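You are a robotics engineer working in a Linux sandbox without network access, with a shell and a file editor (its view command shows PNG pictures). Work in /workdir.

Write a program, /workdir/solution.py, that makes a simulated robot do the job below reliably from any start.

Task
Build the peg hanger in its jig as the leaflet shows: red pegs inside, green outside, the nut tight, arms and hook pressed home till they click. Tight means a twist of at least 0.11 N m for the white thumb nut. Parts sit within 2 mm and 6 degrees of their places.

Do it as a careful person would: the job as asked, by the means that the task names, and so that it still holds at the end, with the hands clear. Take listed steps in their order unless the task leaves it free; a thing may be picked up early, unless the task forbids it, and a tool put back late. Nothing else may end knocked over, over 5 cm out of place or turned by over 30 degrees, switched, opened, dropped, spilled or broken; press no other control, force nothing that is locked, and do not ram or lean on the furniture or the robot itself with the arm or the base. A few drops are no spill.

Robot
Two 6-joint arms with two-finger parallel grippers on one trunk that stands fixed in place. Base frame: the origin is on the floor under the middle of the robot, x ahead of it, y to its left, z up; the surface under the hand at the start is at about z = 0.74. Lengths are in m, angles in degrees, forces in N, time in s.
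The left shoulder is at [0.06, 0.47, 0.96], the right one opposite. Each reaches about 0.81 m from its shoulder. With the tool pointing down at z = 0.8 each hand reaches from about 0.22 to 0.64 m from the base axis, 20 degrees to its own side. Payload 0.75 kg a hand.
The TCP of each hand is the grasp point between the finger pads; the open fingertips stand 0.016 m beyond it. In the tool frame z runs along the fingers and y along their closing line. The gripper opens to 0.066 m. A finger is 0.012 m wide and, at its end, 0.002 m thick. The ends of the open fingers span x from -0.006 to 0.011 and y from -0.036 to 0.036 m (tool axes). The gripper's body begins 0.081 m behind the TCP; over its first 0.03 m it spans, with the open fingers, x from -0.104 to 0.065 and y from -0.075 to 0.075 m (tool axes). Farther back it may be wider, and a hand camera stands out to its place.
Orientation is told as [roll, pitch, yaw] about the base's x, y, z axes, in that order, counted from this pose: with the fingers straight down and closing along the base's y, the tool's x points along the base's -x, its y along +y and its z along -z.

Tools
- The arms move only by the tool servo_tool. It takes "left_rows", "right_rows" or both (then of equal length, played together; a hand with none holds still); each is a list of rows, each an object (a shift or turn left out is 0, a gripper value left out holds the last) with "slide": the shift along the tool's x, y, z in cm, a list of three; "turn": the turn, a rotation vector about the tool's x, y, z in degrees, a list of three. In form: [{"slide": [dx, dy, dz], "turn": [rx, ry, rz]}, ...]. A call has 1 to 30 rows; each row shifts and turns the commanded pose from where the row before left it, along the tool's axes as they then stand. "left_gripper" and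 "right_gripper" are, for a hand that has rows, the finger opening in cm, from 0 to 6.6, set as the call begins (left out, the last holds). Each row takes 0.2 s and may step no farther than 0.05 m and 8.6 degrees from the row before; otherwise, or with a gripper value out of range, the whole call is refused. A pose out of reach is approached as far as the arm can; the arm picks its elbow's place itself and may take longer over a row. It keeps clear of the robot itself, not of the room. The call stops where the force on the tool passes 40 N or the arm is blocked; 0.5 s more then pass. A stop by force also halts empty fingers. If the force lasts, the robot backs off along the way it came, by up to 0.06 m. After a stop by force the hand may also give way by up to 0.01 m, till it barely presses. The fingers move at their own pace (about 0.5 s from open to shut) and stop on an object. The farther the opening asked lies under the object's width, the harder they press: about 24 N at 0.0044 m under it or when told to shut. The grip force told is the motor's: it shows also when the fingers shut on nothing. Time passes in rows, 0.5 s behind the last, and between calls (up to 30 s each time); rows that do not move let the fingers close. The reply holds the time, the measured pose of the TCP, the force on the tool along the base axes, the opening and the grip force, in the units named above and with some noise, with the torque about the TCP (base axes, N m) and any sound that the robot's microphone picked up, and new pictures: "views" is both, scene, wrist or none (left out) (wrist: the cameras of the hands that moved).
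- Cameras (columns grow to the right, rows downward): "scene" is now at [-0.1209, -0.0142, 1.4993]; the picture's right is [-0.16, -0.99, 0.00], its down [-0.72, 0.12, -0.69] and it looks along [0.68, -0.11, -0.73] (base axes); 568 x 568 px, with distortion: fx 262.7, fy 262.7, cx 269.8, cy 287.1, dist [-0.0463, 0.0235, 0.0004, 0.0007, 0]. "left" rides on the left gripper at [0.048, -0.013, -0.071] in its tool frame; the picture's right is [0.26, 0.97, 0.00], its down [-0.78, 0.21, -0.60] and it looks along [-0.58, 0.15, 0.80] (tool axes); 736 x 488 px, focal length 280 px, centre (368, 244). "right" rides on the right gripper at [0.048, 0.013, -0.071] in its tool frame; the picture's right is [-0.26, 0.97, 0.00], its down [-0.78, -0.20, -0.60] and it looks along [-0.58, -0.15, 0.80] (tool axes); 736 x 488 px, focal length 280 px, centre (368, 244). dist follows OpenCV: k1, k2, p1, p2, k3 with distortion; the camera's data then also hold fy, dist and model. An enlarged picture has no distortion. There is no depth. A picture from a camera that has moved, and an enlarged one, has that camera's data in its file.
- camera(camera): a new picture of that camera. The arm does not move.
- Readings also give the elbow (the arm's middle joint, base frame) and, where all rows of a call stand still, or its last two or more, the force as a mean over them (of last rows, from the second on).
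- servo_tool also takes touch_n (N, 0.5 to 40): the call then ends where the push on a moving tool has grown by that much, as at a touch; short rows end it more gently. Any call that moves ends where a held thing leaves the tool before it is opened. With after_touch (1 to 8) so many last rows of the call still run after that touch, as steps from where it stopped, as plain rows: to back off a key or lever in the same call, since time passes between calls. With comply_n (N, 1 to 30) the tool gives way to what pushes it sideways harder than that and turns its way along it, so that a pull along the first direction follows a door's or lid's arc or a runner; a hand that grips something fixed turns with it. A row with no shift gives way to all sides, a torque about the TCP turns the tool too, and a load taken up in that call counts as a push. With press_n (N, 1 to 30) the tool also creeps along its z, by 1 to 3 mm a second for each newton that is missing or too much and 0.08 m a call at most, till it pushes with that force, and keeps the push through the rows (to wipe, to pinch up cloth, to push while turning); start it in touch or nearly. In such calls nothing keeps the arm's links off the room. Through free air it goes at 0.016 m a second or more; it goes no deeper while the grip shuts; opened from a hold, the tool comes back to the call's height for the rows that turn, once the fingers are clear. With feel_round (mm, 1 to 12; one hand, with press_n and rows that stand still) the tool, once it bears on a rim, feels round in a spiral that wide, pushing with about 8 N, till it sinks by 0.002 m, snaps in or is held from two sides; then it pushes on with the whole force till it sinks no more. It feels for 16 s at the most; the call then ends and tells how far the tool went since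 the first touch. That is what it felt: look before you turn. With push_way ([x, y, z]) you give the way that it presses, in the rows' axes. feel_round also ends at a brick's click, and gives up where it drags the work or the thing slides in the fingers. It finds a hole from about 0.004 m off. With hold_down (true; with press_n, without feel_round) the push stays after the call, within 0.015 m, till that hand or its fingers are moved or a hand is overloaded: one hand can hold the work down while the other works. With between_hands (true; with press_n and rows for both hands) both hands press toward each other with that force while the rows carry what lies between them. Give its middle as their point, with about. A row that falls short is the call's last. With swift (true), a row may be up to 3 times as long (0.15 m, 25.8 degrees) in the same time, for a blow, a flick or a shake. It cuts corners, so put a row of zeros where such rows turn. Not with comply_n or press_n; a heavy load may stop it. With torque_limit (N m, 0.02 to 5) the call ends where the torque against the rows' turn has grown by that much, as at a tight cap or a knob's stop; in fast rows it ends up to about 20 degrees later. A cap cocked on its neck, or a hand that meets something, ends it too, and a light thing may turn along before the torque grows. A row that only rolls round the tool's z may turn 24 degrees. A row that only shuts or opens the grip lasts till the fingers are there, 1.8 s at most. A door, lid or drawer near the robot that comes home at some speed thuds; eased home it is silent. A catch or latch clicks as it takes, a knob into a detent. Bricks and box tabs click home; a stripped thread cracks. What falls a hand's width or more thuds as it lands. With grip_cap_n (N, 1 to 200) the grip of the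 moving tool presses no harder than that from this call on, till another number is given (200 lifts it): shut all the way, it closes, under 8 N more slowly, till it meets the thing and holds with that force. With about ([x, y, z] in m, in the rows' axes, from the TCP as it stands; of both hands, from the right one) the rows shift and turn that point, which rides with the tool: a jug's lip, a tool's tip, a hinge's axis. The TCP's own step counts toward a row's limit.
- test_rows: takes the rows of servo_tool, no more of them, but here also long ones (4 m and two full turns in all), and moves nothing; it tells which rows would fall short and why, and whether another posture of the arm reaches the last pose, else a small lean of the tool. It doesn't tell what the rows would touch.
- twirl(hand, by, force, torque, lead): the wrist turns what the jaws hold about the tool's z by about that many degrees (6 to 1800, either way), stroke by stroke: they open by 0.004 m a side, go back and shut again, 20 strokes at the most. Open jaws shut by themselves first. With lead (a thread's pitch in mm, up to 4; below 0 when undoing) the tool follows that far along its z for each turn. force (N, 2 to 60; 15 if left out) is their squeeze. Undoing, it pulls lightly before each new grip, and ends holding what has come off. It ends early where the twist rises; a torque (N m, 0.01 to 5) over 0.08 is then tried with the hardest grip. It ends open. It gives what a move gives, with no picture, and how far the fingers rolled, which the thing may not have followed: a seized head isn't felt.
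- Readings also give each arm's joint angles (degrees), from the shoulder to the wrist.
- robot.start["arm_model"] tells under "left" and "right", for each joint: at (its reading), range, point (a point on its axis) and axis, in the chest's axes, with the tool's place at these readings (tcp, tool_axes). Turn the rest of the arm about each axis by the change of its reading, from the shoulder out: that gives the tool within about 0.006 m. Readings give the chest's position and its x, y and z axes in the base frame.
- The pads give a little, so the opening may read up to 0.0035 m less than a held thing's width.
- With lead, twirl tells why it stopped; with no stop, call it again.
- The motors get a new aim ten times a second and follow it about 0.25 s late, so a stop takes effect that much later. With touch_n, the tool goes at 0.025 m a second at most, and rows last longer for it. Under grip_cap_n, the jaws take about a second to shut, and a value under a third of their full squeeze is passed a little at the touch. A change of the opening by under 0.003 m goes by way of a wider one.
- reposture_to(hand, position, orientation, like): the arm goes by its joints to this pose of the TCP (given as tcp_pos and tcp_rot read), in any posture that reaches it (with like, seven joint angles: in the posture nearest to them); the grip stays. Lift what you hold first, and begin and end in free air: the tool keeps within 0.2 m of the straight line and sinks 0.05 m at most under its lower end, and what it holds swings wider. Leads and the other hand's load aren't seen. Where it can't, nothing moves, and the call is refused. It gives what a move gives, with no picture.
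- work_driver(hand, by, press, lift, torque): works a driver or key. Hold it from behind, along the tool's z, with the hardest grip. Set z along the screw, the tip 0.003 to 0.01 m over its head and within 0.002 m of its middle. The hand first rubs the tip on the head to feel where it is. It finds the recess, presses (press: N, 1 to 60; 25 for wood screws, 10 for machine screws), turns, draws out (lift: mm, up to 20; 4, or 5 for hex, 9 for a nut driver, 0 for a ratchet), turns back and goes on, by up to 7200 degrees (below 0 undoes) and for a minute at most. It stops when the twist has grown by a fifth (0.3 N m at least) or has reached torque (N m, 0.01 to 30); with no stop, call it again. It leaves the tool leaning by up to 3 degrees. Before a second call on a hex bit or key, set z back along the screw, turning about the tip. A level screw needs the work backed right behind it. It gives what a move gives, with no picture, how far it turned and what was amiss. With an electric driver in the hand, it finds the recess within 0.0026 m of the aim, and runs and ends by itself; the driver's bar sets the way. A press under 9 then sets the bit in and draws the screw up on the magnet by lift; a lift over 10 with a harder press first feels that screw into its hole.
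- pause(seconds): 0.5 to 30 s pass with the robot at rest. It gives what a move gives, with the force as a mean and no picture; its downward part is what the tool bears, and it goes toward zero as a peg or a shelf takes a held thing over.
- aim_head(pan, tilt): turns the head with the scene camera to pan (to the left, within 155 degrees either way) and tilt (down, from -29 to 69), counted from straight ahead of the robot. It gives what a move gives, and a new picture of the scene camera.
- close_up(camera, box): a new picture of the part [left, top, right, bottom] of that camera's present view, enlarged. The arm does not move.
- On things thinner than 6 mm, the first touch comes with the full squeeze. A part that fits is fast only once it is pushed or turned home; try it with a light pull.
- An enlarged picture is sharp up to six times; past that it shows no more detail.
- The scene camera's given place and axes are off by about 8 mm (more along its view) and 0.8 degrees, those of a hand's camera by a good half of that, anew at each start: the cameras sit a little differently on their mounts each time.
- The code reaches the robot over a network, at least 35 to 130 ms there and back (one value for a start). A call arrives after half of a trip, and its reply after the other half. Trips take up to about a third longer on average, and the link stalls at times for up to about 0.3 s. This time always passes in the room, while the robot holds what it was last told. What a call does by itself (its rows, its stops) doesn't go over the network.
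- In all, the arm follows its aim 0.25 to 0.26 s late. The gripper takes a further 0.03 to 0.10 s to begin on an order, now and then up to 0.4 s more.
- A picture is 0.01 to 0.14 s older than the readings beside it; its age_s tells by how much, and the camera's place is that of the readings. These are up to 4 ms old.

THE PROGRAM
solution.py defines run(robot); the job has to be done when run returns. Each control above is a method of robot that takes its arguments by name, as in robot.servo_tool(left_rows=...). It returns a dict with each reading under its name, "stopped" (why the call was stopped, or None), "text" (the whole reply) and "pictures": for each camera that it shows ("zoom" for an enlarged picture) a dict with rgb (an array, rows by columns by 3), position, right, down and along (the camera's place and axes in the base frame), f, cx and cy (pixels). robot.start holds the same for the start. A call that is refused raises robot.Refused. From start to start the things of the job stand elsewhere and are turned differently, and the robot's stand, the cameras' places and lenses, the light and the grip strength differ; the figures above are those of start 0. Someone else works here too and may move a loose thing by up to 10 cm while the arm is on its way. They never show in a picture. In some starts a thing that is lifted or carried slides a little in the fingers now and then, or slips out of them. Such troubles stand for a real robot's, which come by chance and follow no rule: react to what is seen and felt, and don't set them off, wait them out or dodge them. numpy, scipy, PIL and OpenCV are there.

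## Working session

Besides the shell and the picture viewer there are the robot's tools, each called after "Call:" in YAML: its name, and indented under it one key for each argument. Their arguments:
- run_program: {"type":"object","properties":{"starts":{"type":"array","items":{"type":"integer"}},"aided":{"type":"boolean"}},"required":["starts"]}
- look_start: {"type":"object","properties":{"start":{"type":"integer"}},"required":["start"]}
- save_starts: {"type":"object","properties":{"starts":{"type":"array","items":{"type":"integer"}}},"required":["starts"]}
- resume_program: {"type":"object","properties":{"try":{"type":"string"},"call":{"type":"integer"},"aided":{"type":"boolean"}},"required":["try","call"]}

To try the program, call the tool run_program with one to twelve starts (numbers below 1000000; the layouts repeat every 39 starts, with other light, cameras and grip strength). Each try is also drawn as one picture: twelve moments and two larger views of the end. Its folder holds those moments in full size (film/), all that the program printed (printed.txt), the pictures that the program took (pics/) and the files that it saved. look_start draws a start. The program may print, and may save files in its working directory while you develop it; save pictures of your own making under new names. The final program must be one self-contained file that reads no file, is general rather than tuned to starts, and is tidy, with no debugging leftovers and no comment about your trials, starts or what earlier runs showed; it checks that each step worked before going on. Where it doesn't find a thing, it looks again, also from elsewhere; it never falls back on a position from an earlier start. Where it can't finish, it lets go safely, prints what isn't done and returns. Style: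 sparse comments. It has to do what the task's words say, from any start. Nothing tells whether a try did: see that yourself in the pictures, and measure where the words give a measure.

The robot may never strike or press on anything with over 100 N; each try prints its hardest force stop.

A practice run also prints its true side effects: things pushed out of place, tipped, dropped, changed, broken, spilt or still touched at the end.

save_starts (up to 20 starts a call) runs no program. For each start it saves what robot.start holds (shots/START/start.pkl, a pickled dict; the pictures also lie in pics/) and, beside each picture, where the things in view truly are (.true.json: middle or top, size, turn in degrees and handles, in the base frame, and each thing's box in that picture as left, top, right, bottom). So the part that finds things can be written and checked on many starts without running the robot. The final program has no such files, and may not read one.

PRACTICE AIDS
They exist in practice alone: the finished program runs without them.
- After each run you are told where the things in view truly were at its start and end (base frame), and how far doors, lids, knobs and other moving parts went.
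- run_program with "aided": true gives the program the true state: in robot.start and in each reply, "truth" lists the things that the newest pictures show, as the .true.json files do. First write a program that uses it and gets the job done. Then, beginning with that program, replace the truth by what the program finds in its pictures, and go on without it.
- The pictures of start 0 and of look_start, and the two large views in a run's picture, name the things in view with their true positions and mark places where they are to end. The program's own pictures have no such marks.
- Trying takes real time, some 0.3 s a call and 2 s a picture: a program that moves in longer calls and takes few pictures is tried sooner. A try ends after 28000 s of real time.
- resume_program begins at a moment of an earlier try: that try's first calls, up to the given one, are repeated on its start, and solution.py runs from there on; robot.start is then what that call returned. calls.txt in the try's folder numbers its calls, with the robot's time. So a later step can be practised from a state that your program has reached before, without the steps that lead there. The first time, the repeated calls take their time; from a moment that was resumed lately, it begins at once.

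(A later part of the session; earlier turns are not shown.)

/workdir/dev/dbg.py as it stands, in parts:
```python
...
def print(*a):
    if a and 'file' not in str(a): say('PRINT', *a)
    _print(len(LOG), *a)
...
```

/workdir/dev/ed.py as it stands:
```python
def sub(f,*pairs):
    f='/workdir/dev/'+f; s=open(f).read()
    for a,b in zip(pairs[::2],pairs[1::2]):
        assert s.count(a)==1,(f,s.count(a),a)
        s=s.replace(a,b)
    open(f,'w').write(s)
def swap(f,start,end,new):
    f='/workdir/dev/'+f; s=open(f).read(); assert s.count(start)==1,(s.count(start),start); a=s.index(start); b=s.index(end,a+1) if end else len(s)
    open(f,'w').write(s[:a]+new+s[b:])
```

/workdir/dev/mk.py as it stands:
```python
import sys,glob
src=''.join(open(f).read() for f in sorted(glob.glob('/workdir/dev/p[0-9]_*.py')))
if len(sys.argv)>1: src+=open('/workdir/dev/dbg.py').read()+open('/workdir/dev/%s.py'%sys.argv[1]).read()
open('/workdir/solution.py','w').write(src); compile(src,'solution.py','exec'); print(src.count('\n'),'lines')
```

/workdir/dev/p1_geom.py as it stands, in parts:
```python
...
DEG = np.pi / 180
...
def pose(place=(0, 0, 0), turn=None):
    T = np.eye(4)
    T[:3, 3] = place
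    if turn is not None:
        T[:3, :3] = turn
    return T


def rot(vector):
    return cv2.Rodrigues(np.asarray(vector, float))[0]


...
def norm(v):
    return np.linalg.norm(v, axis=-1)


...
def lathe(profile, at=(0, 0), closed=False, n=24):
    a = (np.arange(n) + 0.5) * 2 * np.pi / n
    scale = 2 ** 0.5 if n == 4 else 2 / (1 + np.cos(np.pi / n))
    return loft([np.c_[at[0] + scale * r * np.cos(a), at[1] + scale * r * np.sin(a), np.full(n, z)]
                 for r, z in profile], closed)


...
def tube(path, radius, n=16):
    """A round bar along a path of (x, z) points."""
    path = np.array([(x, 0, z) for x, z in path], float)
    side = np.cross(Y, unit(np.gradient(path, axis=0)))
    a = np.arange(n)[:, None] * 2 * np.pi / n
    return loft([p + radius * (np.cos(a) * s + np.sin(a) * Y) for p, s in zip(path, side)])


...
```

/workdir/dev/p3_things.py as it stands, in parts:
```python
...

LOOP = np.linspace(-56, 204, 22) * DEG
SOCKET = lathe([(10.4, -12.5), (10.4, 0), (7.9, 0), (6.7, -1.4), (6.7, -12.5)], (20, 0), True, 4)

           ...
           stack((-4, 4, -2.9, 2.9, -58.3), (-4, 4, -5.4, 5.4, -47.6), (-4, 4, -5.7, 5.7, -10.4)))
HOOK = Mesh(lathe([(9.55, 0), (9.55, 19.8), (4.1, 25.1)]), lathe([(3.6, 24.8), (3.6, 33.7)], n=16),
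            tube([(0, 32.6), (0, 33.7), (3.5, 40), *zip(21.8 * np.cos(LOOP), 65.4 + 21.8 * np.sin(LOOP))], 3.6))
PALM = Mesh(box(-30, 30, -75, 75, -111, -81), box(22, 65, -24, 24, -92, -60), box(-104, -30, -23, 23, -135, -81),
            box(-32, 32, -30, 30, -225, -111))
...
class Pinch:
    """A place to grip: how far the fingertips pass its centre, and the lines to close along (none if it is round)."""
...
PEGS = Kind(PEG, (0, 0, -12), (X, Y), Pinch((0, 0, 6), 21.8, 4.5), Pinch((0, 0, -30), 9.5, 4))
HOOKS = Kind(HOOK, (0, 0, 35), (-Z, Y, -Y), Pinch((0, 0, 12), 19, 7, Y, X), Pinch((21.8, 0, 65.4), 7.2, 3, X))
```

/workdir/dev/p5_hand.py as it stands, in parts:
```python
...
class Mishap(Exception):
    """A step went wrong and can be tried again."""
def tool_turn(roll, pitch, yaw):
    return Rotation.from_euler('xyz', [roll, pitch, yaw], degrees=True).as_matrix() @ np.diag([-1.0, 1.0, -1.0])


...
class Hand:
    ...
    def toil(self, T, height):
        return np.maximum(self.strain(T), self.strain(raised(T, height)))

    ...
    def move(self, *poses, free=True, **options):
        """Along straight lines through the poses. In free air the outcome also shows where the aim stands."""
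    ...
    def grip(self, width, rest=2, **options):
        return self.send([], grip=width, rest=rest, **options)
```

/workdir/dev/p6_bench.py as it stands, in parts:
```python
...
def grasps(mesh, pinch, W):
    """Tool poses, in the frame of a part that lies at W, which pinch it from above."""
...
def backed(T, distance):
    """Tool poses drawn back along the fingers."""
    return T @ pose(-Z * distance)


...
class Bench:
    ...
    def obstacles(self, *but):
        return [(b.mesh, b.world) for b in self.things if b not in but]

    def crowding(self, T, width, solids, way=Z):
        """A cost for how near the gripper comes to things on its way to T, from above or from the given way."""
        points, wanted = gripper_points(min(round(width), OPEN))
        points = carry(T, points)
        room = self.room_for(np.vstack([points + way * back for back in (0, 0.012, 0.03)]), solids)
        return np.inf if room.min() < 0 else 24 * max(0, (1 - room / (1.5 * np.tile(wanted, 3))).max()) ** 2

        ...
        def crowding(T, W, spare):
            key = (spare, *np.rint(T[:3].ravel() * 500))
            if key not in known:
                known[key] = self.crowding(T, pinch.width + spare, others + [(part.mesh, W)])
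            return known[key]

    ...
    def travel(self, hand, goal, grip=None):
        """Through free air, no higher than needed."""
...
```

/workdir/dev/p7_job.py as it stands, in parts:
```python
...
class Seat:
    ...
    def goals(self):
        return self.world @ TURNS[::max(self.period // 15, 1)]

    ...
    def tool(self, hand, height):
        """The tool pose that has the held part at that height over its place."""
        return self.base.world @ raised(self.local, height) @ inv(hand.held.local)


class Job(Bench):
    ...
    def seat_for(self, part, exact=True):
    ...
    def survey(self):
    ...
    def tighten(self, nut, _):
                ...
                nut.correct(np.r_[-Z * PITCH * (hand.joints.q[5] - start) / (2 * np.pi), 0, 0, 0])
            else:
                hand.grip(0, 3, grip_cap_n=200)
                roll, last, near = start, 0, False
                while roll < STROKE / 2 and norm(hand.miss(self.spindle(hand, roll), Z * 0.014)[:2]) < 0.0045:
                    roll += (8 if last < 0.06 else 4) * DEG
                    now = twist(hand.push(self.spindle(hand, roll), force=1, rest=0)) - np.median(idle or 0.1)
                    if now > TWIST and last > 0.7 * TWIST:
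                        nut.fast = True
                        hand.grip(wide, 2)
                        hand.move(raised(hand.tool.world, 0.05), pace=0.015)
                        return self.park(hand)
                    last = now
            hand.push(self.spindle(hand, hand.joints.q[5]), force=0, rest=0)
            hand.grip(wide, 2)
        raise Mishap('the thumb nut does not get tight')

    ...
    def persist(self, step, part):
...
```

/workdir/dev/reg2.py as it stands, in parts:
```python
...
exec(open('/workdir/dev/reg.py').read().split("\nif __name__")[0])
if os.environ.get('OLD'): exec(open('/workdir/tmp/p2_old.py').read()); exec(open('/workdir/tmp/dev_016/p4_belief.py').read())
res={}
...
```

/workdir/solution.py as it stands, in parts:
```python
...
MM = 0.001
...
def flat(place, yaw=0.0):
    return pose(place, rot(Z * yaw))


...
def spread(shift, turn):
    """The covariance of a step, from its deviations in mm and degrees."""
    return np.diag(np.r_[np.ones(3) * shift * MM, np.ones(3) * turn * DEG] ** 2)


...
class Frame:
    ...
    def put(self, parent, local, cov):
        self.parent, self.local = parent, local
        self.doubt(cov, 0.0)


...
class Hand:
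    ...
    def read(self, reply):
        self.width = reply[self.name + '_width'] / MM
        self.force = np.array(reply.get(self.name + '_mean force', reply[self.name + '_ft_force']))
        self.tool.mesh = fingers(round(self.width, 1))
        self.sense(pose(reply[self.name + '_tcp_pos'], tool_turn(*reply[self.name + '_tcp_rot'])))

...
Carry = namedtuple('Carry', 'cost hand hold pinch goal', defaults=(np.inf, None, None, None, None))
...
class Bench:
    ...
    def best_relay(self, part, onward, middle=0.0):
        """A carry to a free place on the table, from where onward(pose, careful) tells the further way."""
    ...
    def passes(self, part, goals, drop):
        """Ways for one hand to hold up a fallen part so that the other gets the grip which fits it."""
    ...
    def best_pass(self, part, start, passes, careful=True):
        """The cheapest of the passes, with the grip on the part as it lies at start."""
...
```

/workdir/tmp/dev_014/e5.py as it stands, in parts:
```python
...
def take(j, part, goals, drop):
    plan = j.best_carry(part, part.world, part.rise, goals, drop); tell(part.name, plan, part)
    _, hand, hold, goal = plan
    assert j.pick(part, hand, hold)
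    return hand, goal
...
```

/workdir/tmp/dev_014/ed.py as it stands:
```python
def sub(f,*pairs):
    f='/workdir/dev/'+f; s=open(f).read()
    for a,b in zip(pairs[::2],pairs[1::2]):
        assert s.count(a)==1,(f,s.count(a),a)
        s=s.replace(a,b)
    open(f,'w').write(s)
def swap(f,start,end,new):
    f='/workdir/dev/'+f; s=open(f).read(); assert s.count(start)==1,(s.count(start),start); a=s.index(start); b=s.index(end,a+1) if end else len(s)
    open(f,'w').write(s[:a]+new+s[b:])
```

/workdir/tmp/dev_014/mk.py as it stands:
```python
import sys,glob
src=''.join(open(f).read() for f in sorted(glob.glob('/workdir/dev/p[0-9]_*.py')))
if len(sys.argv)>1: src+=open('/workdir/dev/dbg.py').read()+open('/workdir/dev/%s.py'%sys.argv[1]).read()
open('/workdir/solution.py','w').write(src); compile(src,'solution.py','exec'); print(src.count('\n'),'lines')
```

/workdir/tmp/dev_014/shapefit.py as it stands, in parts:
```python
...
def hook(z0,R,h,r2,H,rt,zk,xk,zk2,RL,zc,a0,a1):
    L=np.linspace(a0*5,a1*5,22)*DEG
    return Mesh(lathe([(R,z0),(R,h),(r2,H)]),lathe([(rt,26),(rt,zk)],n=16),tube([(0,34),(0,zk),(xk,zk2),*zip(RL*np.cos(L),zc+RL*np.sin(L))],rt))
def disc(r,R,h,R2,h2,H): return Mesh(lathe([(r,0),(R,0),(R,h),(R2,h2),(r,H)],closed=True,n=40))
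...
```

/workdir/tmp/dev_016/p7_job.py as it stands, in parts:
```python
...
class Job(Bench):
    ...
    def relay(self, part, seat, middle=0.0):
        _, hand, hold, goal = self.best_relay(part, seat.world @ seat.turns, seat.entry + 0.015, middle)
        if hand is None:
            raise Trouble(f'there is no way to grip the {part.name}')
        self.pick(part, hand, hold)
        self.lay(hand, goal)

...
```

```bash
cd /workdir/dev; python3 - <<'EOF'
import sys; sys.path.insert(0,'/workdir/dev')
from ed import *
sub('p7_job.py',"                        nut.fast = True\n","                        nut.fast = self.disc.fast = True\n")
EOF
python3 mk.py e0
cat > sim1.py <<'EOF'
# offline check of the hand-over planner
import sys,pickle,os
os.chdir('/workdir/tmp'); exec(open('/workdir/solution.py').read())
class R: pass
say=_print
def setup(upto):
    r=R(); r.start=pickle.load(open('/workdir/shots/0/start.pkl','rb')); j=Job(r)
    j.board.local=flat([0.575,0.155,0.009],BY); j.rack.local=flat([0.57,-0.45,0.075]); j.jig.local=flat([0.555,-0.15,0.091])
    j.things+=[j.board,j.rack,j.jig,j.hub,*j.parts]
    j.hook.put(j.table,flat([0.3,-0.2,0],0),spread(1,1))
    for p in j.todo[:upto]:
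        s=j.seat_for(p); p.put(s.base,s.local,spread(1,1))
    return j,j.todo[upto]
BY=0
rng=np.random.default_rng(0)
for upto in map(int,sys.argv[1:]):
    j,part=setup(upto); seat=j.seat_for(part)
    for ri,rest in enumerate(part.kind.rests):
        part.put(j.table,flat([0.35,0,0])@rest,spread(1,1)); part.rise=0.025
        if part.upright: continue
        t=time.time(); passes=j.passes(part,seat.goals,seat.drop)
        say('==',part.name,'rest',ri,len(passes),'passes',np.sort([p.cost for p in passes])[::6],'%.1fs'%(time.time()-t))
        onward=lambda start,careful: j.best_pass(part,start,passes,careful)
        for place in ([0.35,0.03,0],[0.38,-0.4,0],[0.45,-0.15,0.0165],[0.5,0.15,0.009]):
            part.put(j.table,flat(place,rng.uniform(-3,3))@rest,spread(1,1))
            t=time.time(); way=onward(part.world,True); relay=j.best_relay(part,onward) if way.cost>25 else Carry()
            say('  ',place,'direct %.0f relay %.0f'%(way.cost,relay.cost),relay.hand and relay.hand.name,'%.1fs'%(time.time()-t), *(() if not way.hand else ('meet',way.goal[:3,3]/MM,'giver z',(way.goal@way.hold)[:3,2],'taker z',(way.goal@way.take)[:3,2])))
EOF
python3 sim1.py 0 3 4 5 6 13 14
```

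```text
1966 lines
== arm rest 1 30 passes [14.6 22.  24.2 29.3 36.3] 0.9s
   [0.35, 0.03, 0] direct 22 relay inf None 0.0s meet [363.5  63.7 962.9] giver z [-0.5 -0.7 -0.5] taker z [ 0.5  0.5 -0.7]
   [0.38, -0.4, 0] direct inf relay 21 right 1.4s
   [0.45, -0.15, 0.0165] direct inf relay 28 right 1.7s
   [0.5, 0.15, 0.009] direct inf relay 21 left 1.4s
== arm rest 2 44 passes [10.3 10.5 11.  12.1 13.6 16.  17.2 22.8] 1.7s
   [0.35, 0.03, 0] direct 11 relay inf None 0.0s meet [337.1  96.7 891.9] giver z [-0.7 -0.1 -0.7] taker z [ 0.7  0.2 -0.7]
   [0.38, -0.4, 0] direct inf relay 11 right 1.6s
   [0.45, -0.15, 0.0165] direct inf relay 29 right 3.2s
   [0.5, 0.15, 0.009] direct inf relay inf None 3.6s
== arm rest 3 44 passes [10.  11.4 12.3 14.3 14.8 15.2 16.2 24.9] 1.8s
   [0.35, 0.03, 0] direct 11 relay inf None 0.0s meet [364.6 -39.6 868.9] giver z [-0.1 -0.7 -0.7] taker z [ 0.   0.6 -0.8]
   [0.38, -0.4, 0] direct inf relay 11 right 1.7s
   [0.45, -0.15, 0.0165] direct 16 relay inf None 0.0s meet [373.6 -28.2 875. ] giver z [ 0.6 -0.3 -0.8] taker z [-0.6  0.6 -0.5]
   [0.5, 0.15, 0.009] direct 11 relay inf None 0.0s meet [364.6 -39.6 868.9] giver z [-0.1 -0.7 -0.7] taker z [ 0.   0.6 -0.8]
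== arm rest 1 42 passes [14.  16.9 23.1 29.6 35.  41.5 49.9] 1.4s
   [0.35, 0.03, 0] direct 42 relay 19 left 1.8s meet [316.2  74.  953.3] giver z [-1.  -0.3 -0.1] taker z [ 0.9 -0.  -0.3]
   [0.38, -0.4, 0] direct inf relay 19 right 2.3s
   [0.45, -0.15, 0.0165] direct inf relay 22 right 3.2s
   [0.5, 0.15, 0.009] direct inf relay 19 left 2.0s
== arm rest 2 42 passes [ 8.1  8.8  9.1 10.  10.4 11.  12.4] 3.5s
   [0.35, 0.03, 0] direct 10 relay inf None 0.0s meet [393.9  28.3 870.7] giver z [-0.6 -0.4 -0.7] taker z [ 0.7  0.2 -0.7]
   [0.38, -0.4, 0] direct inf relay 10 right 1.4s
   [0.45, -0.15, 0.0165] direct inf relay 12 right 5.5s
   [0.5, 0.15, 0.009] direct 10 relay inf None 0.0s meet [393.9  28.3 870.7] giver z [-0.7 -0.3 -0.7] taker z [ 0.7  0.2 -0.7]
== arm rest 3 42 passes [ 8.3  8.9  9.9 10.1 10.4 11.4 14.7] 3.1s
   [0.35, 0.03, 0] direct 10 relay inf None 0.0s meet [425.5  58.4 916.8] giver z [-0.1 -0.7 -0.7] taker z [ 0.1  0.7 -0.7]
   [0.38, -0.4, 0] direct inf relay 10 right 3.2s
   [0.45, -0.15, 0.0165] direct inf relay 31 right 3.5s
   [0.5, 0.15, 0.009] direct 10 relay inf None 0.0s meet [425.5  58.4 916.8] giver z [-0.1 -0.7 -0.7] taker z [ 0.1  0.7 -0.7]
== cover disc rest 1 70 passes [14.1 17.  19.3 20.3 21.5 23.3 25.  26.  27.5 28.7 31.5 33.3] 3.0s
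   [0.35, 0.03, 0] direct 22 relay inf None 0.0s meet [300.5 -64.8 966. ] giver z [ 0.6 -0.3 -0.7] taker z [-0.8  0.5 -0.4]
   [0.38, -0.4, 0] direct inf relay 21 right 0.7s
   [0.45, -0.15, 0.0165] direct inf relay 21 right 6.8s
   [0.5, 0.15, 0.009] direct 21 relay inf None 0.0s meet [327.8 -42.1 890.1] giver z [ 0.6 -0.3 -0.7] taker z [-0.7  0.5 -0.5]
== thumb nut rest 1 39 passes [ 8.4 10.2 13.1 21.1 36.1 39.9 44.1] 6.5s
   [0.35, 0.03, 0] direct 10 relay inf None 0.0s meet [281.4  18.1 861.1] giver z [-0.6 -0.2 -0.8] taker z [ 0.7 -0.2 -0.7]
   [0.38, -0.4, 0] direct inf relay 10 right 1.0s
   [0.45, -0.15, 0.0165] direct inf relay inf None 5.8s
   [0.5, 0.15, 0.009] direct 10 relay inf None 0.0s meet [362.4 -61.7 901.7] giver z [ 0.6 -0.1 -0.8] taker z [-0.5  0.4 -0.8]
== red peg rest 0 47 passes [ 8.   9.9 11.  12.5 13.5 14.5 15.2 16.3] 3.1s
   [0.35, 0.03, 0] direct 8 relay inf None 0.0s meet [312.2  81.5 869.5] giver z [-0.5 -0.  -0.9] taker z [ 0.5  0.3 -0.8]
   [0.38, -0.4, 0] direct inf relay 8 right 1.2s
   [0.45, -0.15, 0.0165] direct inf relay 10 right 3.7s
   [0.5, 0.15, 0.009] direct 8 relay inf None 0.0s meet [312.2  81.5 869.5] giver z [-0.5 -0.  -0.9] taker z [ 0.5  0.3 -0.8]
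== red peg rest 1 47 passes [ 9.2 10.7 11.3 12.  13.5 14.3 20.3 26.2] 3.5s
   [0.35, 0.03, 0] direct 9 relay inf None 0.0s meet [432.1  48.1 864.9] giver z [-0.1 -0.6 -0.8] taker z [ 0.1  0.6 -0.8]
   [0.38, -0.4, 0] direct inf relay 9 right 1.1s
   [0.45, -0.15, 0.0165] direct inf relay inf None 5.6s
   [0.5, 0.15, 0.009] direct 9 relay inf None 0.0s meet [432.1  48.1 864.9] giver z [-0.1 -0.6 -0.8] taker z [ 0.1  0.6 -0.8]
== green peg rest 0 45 passes [ 6.7  7.6  8.7  9.4 10.1 11.7 14.7 44.6] 4.0s
   [0.35, 0.03, 0] direct 7 relay inf None 0.0s meet [322.8 -78.9 866.9] giver z [ 0.5 -0.3 -0.8] taker z [-0.3  0.5 -0.8]
   [0.38, -0.4, 0] direct inf relay 7 right 1.0s
   [0.45, -0.15, 0.0165] direct inf relay 28 right 2.1s
   [0.5, 0.15, 0.009] direct 8 relay inf None 0.0s meet [405.   32.6 865.8] giver z [ 0.2 -0.5 -0.9] taker z [-0.1  0.6 -0.8]
== green peg rest 1 42 passes [ 6.3  7.4  8.9  9.3 10.5 13.9 16.2] 3.6s
   [0.35, 0.03, 0] direct 7 relay inf None 0.0s meet [297.5 -15.7 871.7] giver z [ 0.5 -0.3 -0.8] taker z [-0.4  0.3 -0.9]
   [0.38, -0.4, 0] direct inf relay 7 right 0.8s
   [0.45, -0.15, 0.0165] direct inf relay 8 right 2.8s
   [0.5, 0.15, 0.009] direct 7 relay inf None 0.0s meet [297.5 -15.7 871.7] giver z [ 0.5 -0.3 -0.8] taker z [-0.4  0.3 -0.9]
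== hook rest 1 0 passes [] 6.3s
   [0.35, 0.03, 0] direct inf relay inf None 1.0s
   [0.38, -0.4, 0] direct inf relay inf None 1.0s
   [0.45, -0.15, 0.0165] direct inf relay inf None 1.0s
   [0.5, 0.15, 0.009] direct inf relay inf None 1.0s
== hook rest 2 0 passes [] 6.0s
   [0.35, 0.03, 0] direct inf relay inf None 1.0s
   [0.38, -0.4, 0] direct inf relay inf None 1.0s
   [0.45, -0.15, 0.0165] direct inf relay inf None 1.0s
   [0.5, 0.15, 0.009] direct inf relay inf None 1.0s
```

```bash
cd /workdir/dev; python3 - <<'EOF'
import sys; sys.path.insert(0,'/workdir/dev')
from ed import *
sub('p3_things.py','''LOOP = np.linspace(-56, 204, 22) * DEG
''','''LOOP = [(0, 32.6), (0, 33.7), (3.5, 40)]
LOOP += [(21.8 * np.cos(a), 65.4 + 21.8 * np.sin(a)) for a in np.linspace(-56, 204, 22) * DEG]
''',
'''lathe([(3.6, 24.8), (3.6, 33.7)], n=16),
            tube([(0, 32.6), (0, 33.7), (3.5, 40), *zip(21.8 * np.cos(LOOP), 65.4 + 21.8 * np.sin(LOOP))], 3.6))
''','''lathe([(3.6, 24.8), (3.6, 33.7)], n=16), tube(LOOP, 3.6))
HOOK.blocks[2:] = [(np.array([x, 0, z]) * MM, np.full(3, 3.6 * MM), 3.6 * MM) for x, z in LOOP]
''')
EOF
python3 mk.py e0; python3 sim1.py 14
```

```text
1967 lines
== hook rest 1 0 passes [] 6.2s
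   [0.35, 0.03, 0] direct inf relay inf None 0.9s
   [0.38, -0.4, 0] direct inf relay inf None 0.9s
   [0.45, -0.15, 0.0165] direct inf relay inf None 0.9s
   [0.5, 0.15, 0.009] direct inf relay inf None 0.9s
== hook rest 2 6 passes [14.2] 5.9s
   [0.35, 0.03, 0] direct inf relay 18 left 0.8s
   [0.38, -0.4, 0] direct inf relay 18 right 0.8s
   [0.45, -0.15, 0.0165] direct inf relay inf None 6.0s
   [0.5, 0.15, 0.009] direct inf relay 18 left 0.9s
```

```bash
cd /workdir/dev; python3 - <<'EOF'
import sys; sys.path.insert(0,'/workdir/dev')
from ed import *
sub('p3_things.py','''Pinch((0, 0, 12), 19, 7, Y, X), Pinch((21.8, 0, 65.4), 7.2, 3, X))''','''Pinch((0, 0, 12), 19, 7, Y, X),
             Pinch((21.8, 0, 65.4), 7.2, 3, X), Pinch((-21.8, 0, 65.4), 7.2, 3, X))''')
EOF
python3 mk.py e0; python3 sim1.py 14
cat > sim2.py <<'EOF'
import sys; sys.argv=sys.argv[:1]
exec(open('/workdir/dev/sim1.py').read())
j,part=setup(14); seat=j.seat_for(part)
takes=grasps(part.mesh,part.kind.pinch,seat.goals[0]); c=j.hands[1].toil(seat.goals[:,None]@takes,seat.drop)[0]
for T,x in zip(takes,c):
    if x<40: say(T[:3,2]*10,T[:3,1]*10,round(x,1),round(j.crowding(seat.goals[0]@T,27,j.obstacles(part)),1), round(j.crowding(seat.goals[0]@T,33,[(part.mesh,seat.goals[0])],-(seat.goals[0]@T)[:3,2]),1))
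for r in (1,2):
    part.put(j.table,flat([0.35,0,0])@part.kind.rests[r],spread(1,1))
    for p in j.passes(part,seat.goals,seat.drop): say(r,round(p.cost,1),p.pinch.centre/MM,'hold z',p.hold[:3,2]*10,'take z',p.take[:3,2]*10)
EOF
python3 sim2.py
```

```text
1968 lines
== hook rest 1 24 passes [13.4 14.8 18.2 27.5] 13.0s
   [0.35, 0.03, 0] direct 47 relay 15 left 1.5s meet [334.2 -13.9 879.1] giver z [ 0.6 -0.3 -0.7] taker z [-0.5  0.6 -0.7]
   [0.38, -0.4, 0] direct inf relay 15 right 0.9s
   [0.45, -0.15, 0.0165] direct inf relay 22 right 7.0s
   [0.5, 0.15, 0.009] direct inf relay 15 left 0.9s
== hook rest 2 36 passes [13.8 17.3 19.1 20.7 23.7 27.8] 13.3s
   [0.35, 0.03, 0] direct 20 relay inf None 0.0s meet [365.3  81.3 911.3] giver z [-0.6 -0.4 -0.6] taker z [ 0.4  0.4 -0.8]
   [0.38, -0.4, 0] direct inf relay 18 right 1.9s
   [0.45, -0.15, 0.0165] direct inf relay 25 right 9.4s
   [0.5, 0.15, 0.009] direct inf relay 18 left 1.8s
[ -0.7  -0.  -10. ] [ 0. 10.  0.] 9.9 0 inf
[-1.4 -0.  -9.9] [ 0. 10.  0.] 5.4 0 inf
[-2.1  0.  -9.8] [ 0. 10.  0.] 2.4 0 22.8
[-2.8 -0.  -9.6] [ 0. 10.  0.] 0.8 0 23.3
[-3.4 -0.  -9.4] [ 0. 10.  0.] 0.6 0 inf
[-4.1 -0.  -9.1] [ 0. 10.  0.] 0.9 0 inf
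[-4.7  0.  -8.8] [ 0. 10.  0.] 1.3 0 17.2
[-5.3 -0.  -8.5] [ 0. 10.  0.] 1.6 0 10.8
[-5.9 -0.  -8.1] [ 0. 10.  0.] 2.1 0 10.5
[-6.4  0.  -7.7] [ 0. 10.  0.] 2.6 0 8.2
[-6.9 -0.  -7.2] [ 0. 10.  0.] 3.6 0 4.8
[-7.4  0.  -6.7] [ 0. 10.  0.] 5.0 0.5 1.4
[-7.4  0.  -6.7] [  0. -10.   0.] 5.0 0 0
[-6.9 -0.  -7.2] [  0. -10.   0.] 3.6 0 0
[-6.4  0.  -7.7] [  0. -10.   0.] 2.6 0 0
[-5.9 -0.  -8.1] [  0. -10.   0.] 2.1 0 0
[-5.3 -0.  -8.5] [  0. -10.   0.] 1.6 0 0
[-4.7  0.  -8.8] [  0. -10.   0.] 1.3 0 0
[-4.1 -0.  -9.1] [  0. -10.   0.] 0.9 0 0
[-3.4 -0.  -9.4] [  0. -10.   0.] 0.7 0 0
[-2.8 -0.  -9.6] [  0. -10.   0.] 1.4 0 0
[-2.1  0.  -9.8] [  0. -10.   0.] 3.6 0 0.5
[-1.4 -0.  -9.9] [  0. -10.   0.] 7.2 0 4.1
[ -0.    0.7 -10. ] [10.  0.  0.] 6.7 0 inf
[-0.   1.4 -9.9] [10.  0.  0.] 1.7 0 inf
[ 0.   2.1 -9.8] [10.  0.  0.] 0.2 0 inf
[-0.   2.8 -9.6] [10.  0.  0.] 0.4 0 inf
[ 0.   3.4 -9.4] [10.  0.  0.] 0.6 0 inf
[-0.   4.1 -9.1] [10.  0.  0.] 0.9 0 inf
[ 0.   4.7 -8.8] [10.  0.  0.] 1.3 0 20.5
[-0.   5.3 -8.5] [10.  0.  0.] 1.6 0 10.8
[ 0.   5.9 -8.1] [10.  0.  0.] 2.1 0 6.6
[ 0.   6.4 -7.7] [10.  0.  0.] 2.6 0 0.4
[ 0.   6.9 -7.2] [10.  0.  0.] 4.2 0 0
[ 0.   7.4 -6.7] [10.  0.  0.] 7.1 0.5 0
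[ 0.   7.4 -6.7] [-10.   0.   0.] 6.7 0 0
[ 0.   6.9 -7.2] [-10.   0.   0.] 4.0 0 0
[ 0.   6.4 -7.7] [-10.   0.   0.] 2.6 0 0.4
[ 0.   5.9 -8.1] [-10.   0.   0.] 2.1 0 7.1
[-0.   5.3 -8.5] [-10.   0.   0.] 1.6 0 22.4
[ 0.   4.7 -8.8] [-10.   0.   0.] 1.3 0 inf
[-0.   4.1 -9.1] [-10.   0.   0.] 0.9 0 inf
[ 0.   3.4 -9.4] [-10.   0.   0.] 0.6 0 inf
[-0.   2.8 -9.6] [-10.   0.   0.] 0.4 0 inf
[ 0.   2.1 -9.8] [-10.   0.   0.] 0.4 0 inf
[-0.   1.4 -9.9] [-10.   0.   0.] 3.4 0 inf
[ -0.    0.7 -10. ] [-10.   0.   0.] 9.8 0 inf
1 18.4 [-21.8   0.   65.4] hold z [ 0.   7.8 -6.3] take z [-7.4  0.  -6.7]
1 41.0 [-21.8   0.   65.4] hold z [ 0.   7.3 -6.8] take z [-7.4  0.  -6.7]
1 14.7 [-21.8   0.   65.4] hold z [ 0.   8.9 -4.5] take z [-7.4  0.  -6.7]
1 16.0 [-21.8   0.   65.4] hold z [ 0.   9.7 -2.6] take z [-7.4  0.  -6.7]
1 24.5 [-21.8   0.   65.4] hold z [ 0.   9.9 -1.2] take z [-6.4  0.  -7.7]
1 14.8 [-21.8   0.   65.4] hold z [ 0.   8.9 -4.5] take z [-7.4  0.  -6.7]
1 18.2 [-21.8   0.   65.4] hold z [ 0.   9.8 -1.9] take z [-6.9 -0.  -7.2]
1 33.0 [-21.8   0.   65.4] hold z [ 0.  10.  -0.5] take z [-6.4  0.  -7.7]
1 25.6 [-21.8   0.   65.4] hold z [ 0.   9.9 -1.2] take z [-6.4  0.  -7.7]
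1 14.9 [-21.8   0.   65.4] hold z [ 0.   9.2 -3.9] take z [-7.4  0.  -6.7]
1 50.7 [-21.8   0.   65.4] hold z [ 0.  10.   0.2] take z [-5.9 -0.  -8.1]
1 15.0 [-21.8   0.   65.4] hold z [ 0.   9.5 -3.3] take z [-7.4  0.  -6.7]
1 25.1 [-21.8   0.   65.4] hold z [ 0.   8.2 -5.7] take z [-7.4  0.  -6.7]
1 13.6 [-21.8   0.   65.4] hold z [ 0.   8.6 -5.1] take z [-7.4  0.  -6.7]
1 18.0 [-21.8   0.   65.4] hold z [ 0.   9.8 -1.9] take z [-6.9 -0.  -7.2]
1 13.4 [-21.8   0.   65.4] hold z [ 0.   8.2 -5.7] take z [-7.4  0.  -6.7]
1 14.1 [-21.8   0.   65.4] hold z [ 0.   9.2 -3.9] take z [-7.4  0.  -6.7]
1 14.8 [-21.8   0.   65.4] hold z [ 0.   8.6 -5.1] take z [-7.4  0.  -6.7]
1 17.8 [-21.8   0.   65.4] hold z [ 0.   9.7 -2.6] take z [-6.9 -0.  -7.2]
1 14.5 [-21.8   0.   65.4] hold z [ 0.   9.5 -3.3] take z [-7.4  0.  -6.7]
1 27.1 [-21.8   0.   65.4] hold z [ 0.   7.3 -6.8] take z [-7.4  0.  -6.7]
1 27.5 [-21.8   0.   65.4] hold z [ 0.  10.  -0.5] take z [-6.4  0.  -7.7]
1 35.2 [-21.8   0.   65.4] hold z [ 0.   7.8 -6.3] take z [-7.4  0.  -6.7]
1 50.4 [-21.8   0.   65.4] hold z [ 0.  10.   0.2] take z [-5.9 -0.  -8.1]
2 17.2 [21.8  0.  65.4] hold z [ 0.  -7.8 -6.3] take z [ 0.   6.4 -7.7]
2 16.8 [21.8  0.  65.4] hold z [ 0.  -7.3 -6.8] take z [ 0.   6.4 -7.7]
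2 23.7 [21.8  0.  65.4] hold z [ 0.  -7.3 -6.8] take z [ 0.   6.4 -7.7]
2 20.5 [21.8  0.  65.4] hold z [ 0.  -8.2 -5.7] take z [ 0.   5.9 -8.1]
2 20.4 [21.8  0.  65.4] hold z [ 0.  -8.2 -5.7] take z [ 0.   5.9 -8.1]
2 14.2 [21.8  0.  65.4] hold z [ 0.  -7.8 -6.3] take z [ 0.   6.4 -7.7]
2 20.7 [-21.8   0.   65.4] hold z [  0.  -10.   -0.5] take z [-6.9 -0.  -7.2]
2 19.1 [-21.8   0.   65.4] hold z [ 0.  -8.6 -5.1] take z [-6.9 -0.  -7.2]
2 24.4 [-21.8   0.   65.4] hold z [ 0.  -9.2 -3.9] take z [-6.4  0.  -7.7]
2 17.7 [-21.8   0.   65.4] hold z [ 0.  -9.9 -1.2] take z [-6.9 -0.  -7.2]
2 23.5 [-21.8   0.   65.4] hold z [ 0.  -8.9 -4.5] take z [-6.4  0.  -7.7]
2 17.3 [-21.8   0.   65.4] hold z [ 0.  -7.8 -6.3] take z [-7.4  0.  -6.7]
2 32.8 [-21.8   0.   65.4] hold z [ 0.  -8.9 -4.5] take z [-6.4  0.  -7.7]
2 17.3 [-21.8   0.   65.4] hold z [ 0.  -9.7 -2.6] take z [-6.9 -0.  -7.2]
2 17.4 [-21.8   0.   65.4] hold z [ 0.  -9.8 -1.9] take z [-6.9 -0.  -7.2]
2 46.8 [-21.8   0.   65.4] hold z [ 0.  -9.6  2.9] take z [-7.4  0.  -6.7]
2 24.5 [-21.8   0.   65.4] hold z [ 0.  -9.5 -3.3] take z [-6.4  0.  -7.7]
2 27.8 [-21.8   0.   65.4] hold z [  0.  -10.    0.2] take z [-6.9 -0.  -7.2]
2 35.0 [-21.8   0.   65.4] hold z [ 0.  -9.7  2.3] take z [-7.4  0.  -6.7]
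2 21.9 [-21.8   0.   65.4] hold z [  0.  -10.    0.2] take z [-6.9 -0.  -7.2]
2 40.5 [-21.8   0.   65.4] hold z [ 0.  -9.9  1.6] take z [-7.4  0.  -6.7]
2 22.3 [-21.8   0.   65.4] hold z [ 0.  -8.6 -5.1] take z [-6.9 -0.  -7.2]
2 19.8 [-21.8   0.   65.4] hold z [ 0.  -8.2 -5.7] take z [ 0.   5.9 -8.1]
2 24.8 [-21.8   0.   65.4] hold z [ 0.  -9.2 -3.9] take z [-6.4  0.  -7.7]
2 28.9 [-21.8   0.   65.4] hold z [  0.  -10.    0.9] take z [-7.4  0.  -6.7]
2 23.4 [-21.8   0.   65.4] hold z [ 0.  -9.5 -3.3] take z [-6.4  0.  -7.7]
2 14.9 [-21.8   0.   65.4] hold z [ 0.  -7.8 -6.3] take z [ 0.   6.4 -7.7]
2 17.0 [-21.8   0.   65.4] hold z [ 0.  -9.7 -2.6] take z [-6.9 -0.  -7.2]
2 19.0 [-21.8   0.   65.4] hold z [ 0.  -9.9 -1.2] take z [-6.9 -0.  -7.2]
2 19.6 [-21.8   0.   65.4] hold z [  0.  -10.   -0.5] take z [-6.9 -0.  -7.2]
2 22.4 [-21.8   0.   65.4] hold z [ 0.  -7.3 -6.8] take z [ 0.   6.4 -7.7]
2 24.5 [-21.8   0.   65.4] hold z [  0.  -10.    0.9] take z [-6.9 -0.  -7.2]
2 17.6 [-21.8   0.   65.4] hold z [ 0.  -9.8 -1.9] take z [-6.9 -0.  -7.2]
2 13.8 [-21.8   0.   65.4] hold z [ 0.  -8.2 -5.7] take z [-7.4  0.  -6.7]
2 25.3 [-21.8   0.   65.4] hold z [ 0.  -9.9  1.6] take z [-7.4  0.  -6.7]
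2 19.2 [-21.8   0.   65.4] hold z [ 0.  -7.3 -6.8] take z [ 0.   6.4 -7.7]
```

```bash
cd /workdir/dev; cat > e8.py <<'EOF'
def which(j):
    for s in range(20):
        try: st = pickle.load(open('/workdir/shots/%d/start.pkl' % s, 'rb'))
        except Exception: continue
        if norm(np.array(st['left_tcp_pos']) - j.robot.start['left_tcp_pos']) + norm(np.array(st['right_tcp_pos']) - j.robot.start['right_tcp_pos']) < 0.003: return s
def drop(j, hand, T):
    part = hand.held
    if T is not None: j.travel(hand, T)
    say('DROP', part.name, part.place / MM)
    hand.held = None; hand.grip(66, 5); hand.move(backed(hand.tool.world, 0.04), free=False); hand.grip(0, 4); hand.move(backed(hand.tool.world, -0.005), free=False)
    hand.held = part
    raise Mishap('dropped on purpose')
def side(place, roll, yaw): return pose(place, rot(X * roll * DEG) @ tool_turn(0, 0, yaw))
def once(name, target, action):
    f, done = getattr(Job, name), []
    def g(s, *a):
        hand = [h for h in s.hands if h.held is target]
        if hand and not done: done.append(1); action(hand[0])
        return f(s, *a)
    setattr(Job, name, g)
def main(j):
    s = which(j); say('START', s)
    A, R, G = j.arms, j.reds, j.greens
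    over = lambda h, dx, dy, dz: pose((dx, dy, dz)) @ h.tool.world
    seat = lambda h, dx, dy, dz: pose((dx, dy, 0)) @ j.seat_for(h.held).tool(h, j.seat_for(h.held).entry + dz)
    todo, name, target, T = {
        0: ([A[0], R[0]], 'enter', R[0], lambda h: side((0.37, -0.33, 0.86), 10, 0)),
        1: ([A[0], G[0]], 'enter', G[0], lambda h: seat(h, -0.02, -0.03, 0.02)),
        2: ([j.hook], 'lay', j.hook, lambda h: side((0.36, 0.05, 0.8), -30, 0)),
        3: ([A[0]], 'enter', A[0], lambda h: side((0.35, -0.1, 0.83), 60, 0)),
        4: ([A[0]], 'enter', A[0], lambda h: side((0.35, -0.05, 0.9), 95, 90)),
        5: ([j.disc], 'enter', j.disc, lambda h: side((0.35, -0.05, 0.85), 105, 90)),
        6: ([j.nut], 'enter', j.nut, lambda h: side((0.35, -0.05, 0.82), 70, 90)),
        7: ([A[0], R[0]], 'enter', R[0], lambda h: over(h, 0.012, 0.02, 0.01)),
        8: ([A[0], A[2], R[0]], 'enter', R[0], lambda h: seat(h, -0.04, -0.03, 0.02)),
        9: ([j.hook], 'lay', j.hook, lambda h: over(h, -0.01, 0.025, 0.06)),
        10: ([j.disc, j.nut], 'enter', j.nut, lambda h: seat(h, 0.003, 0.002, 0.004)),
        11: ([j.hook], 'enter', j.hook, lambda h: seat(h, -0.02, -0.02, 0.02)),
    }[s]
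    j.todo = list(todo)
    once(name, target, lambda h: drop(j, h, T(h)))
    j.survey(); j.persist(j.set_aside, j.hook)
    for part in todo:
        j.persist(j.fit, part); j.todo.remove(part)
    print('done')
EOF
python3 mk.py e8; ls /workdir/shots
```

```text
2011 lines
0
1
10
11
12
13
14
15
16
17
18
19
2
3
4
5
6
7
8
9
```

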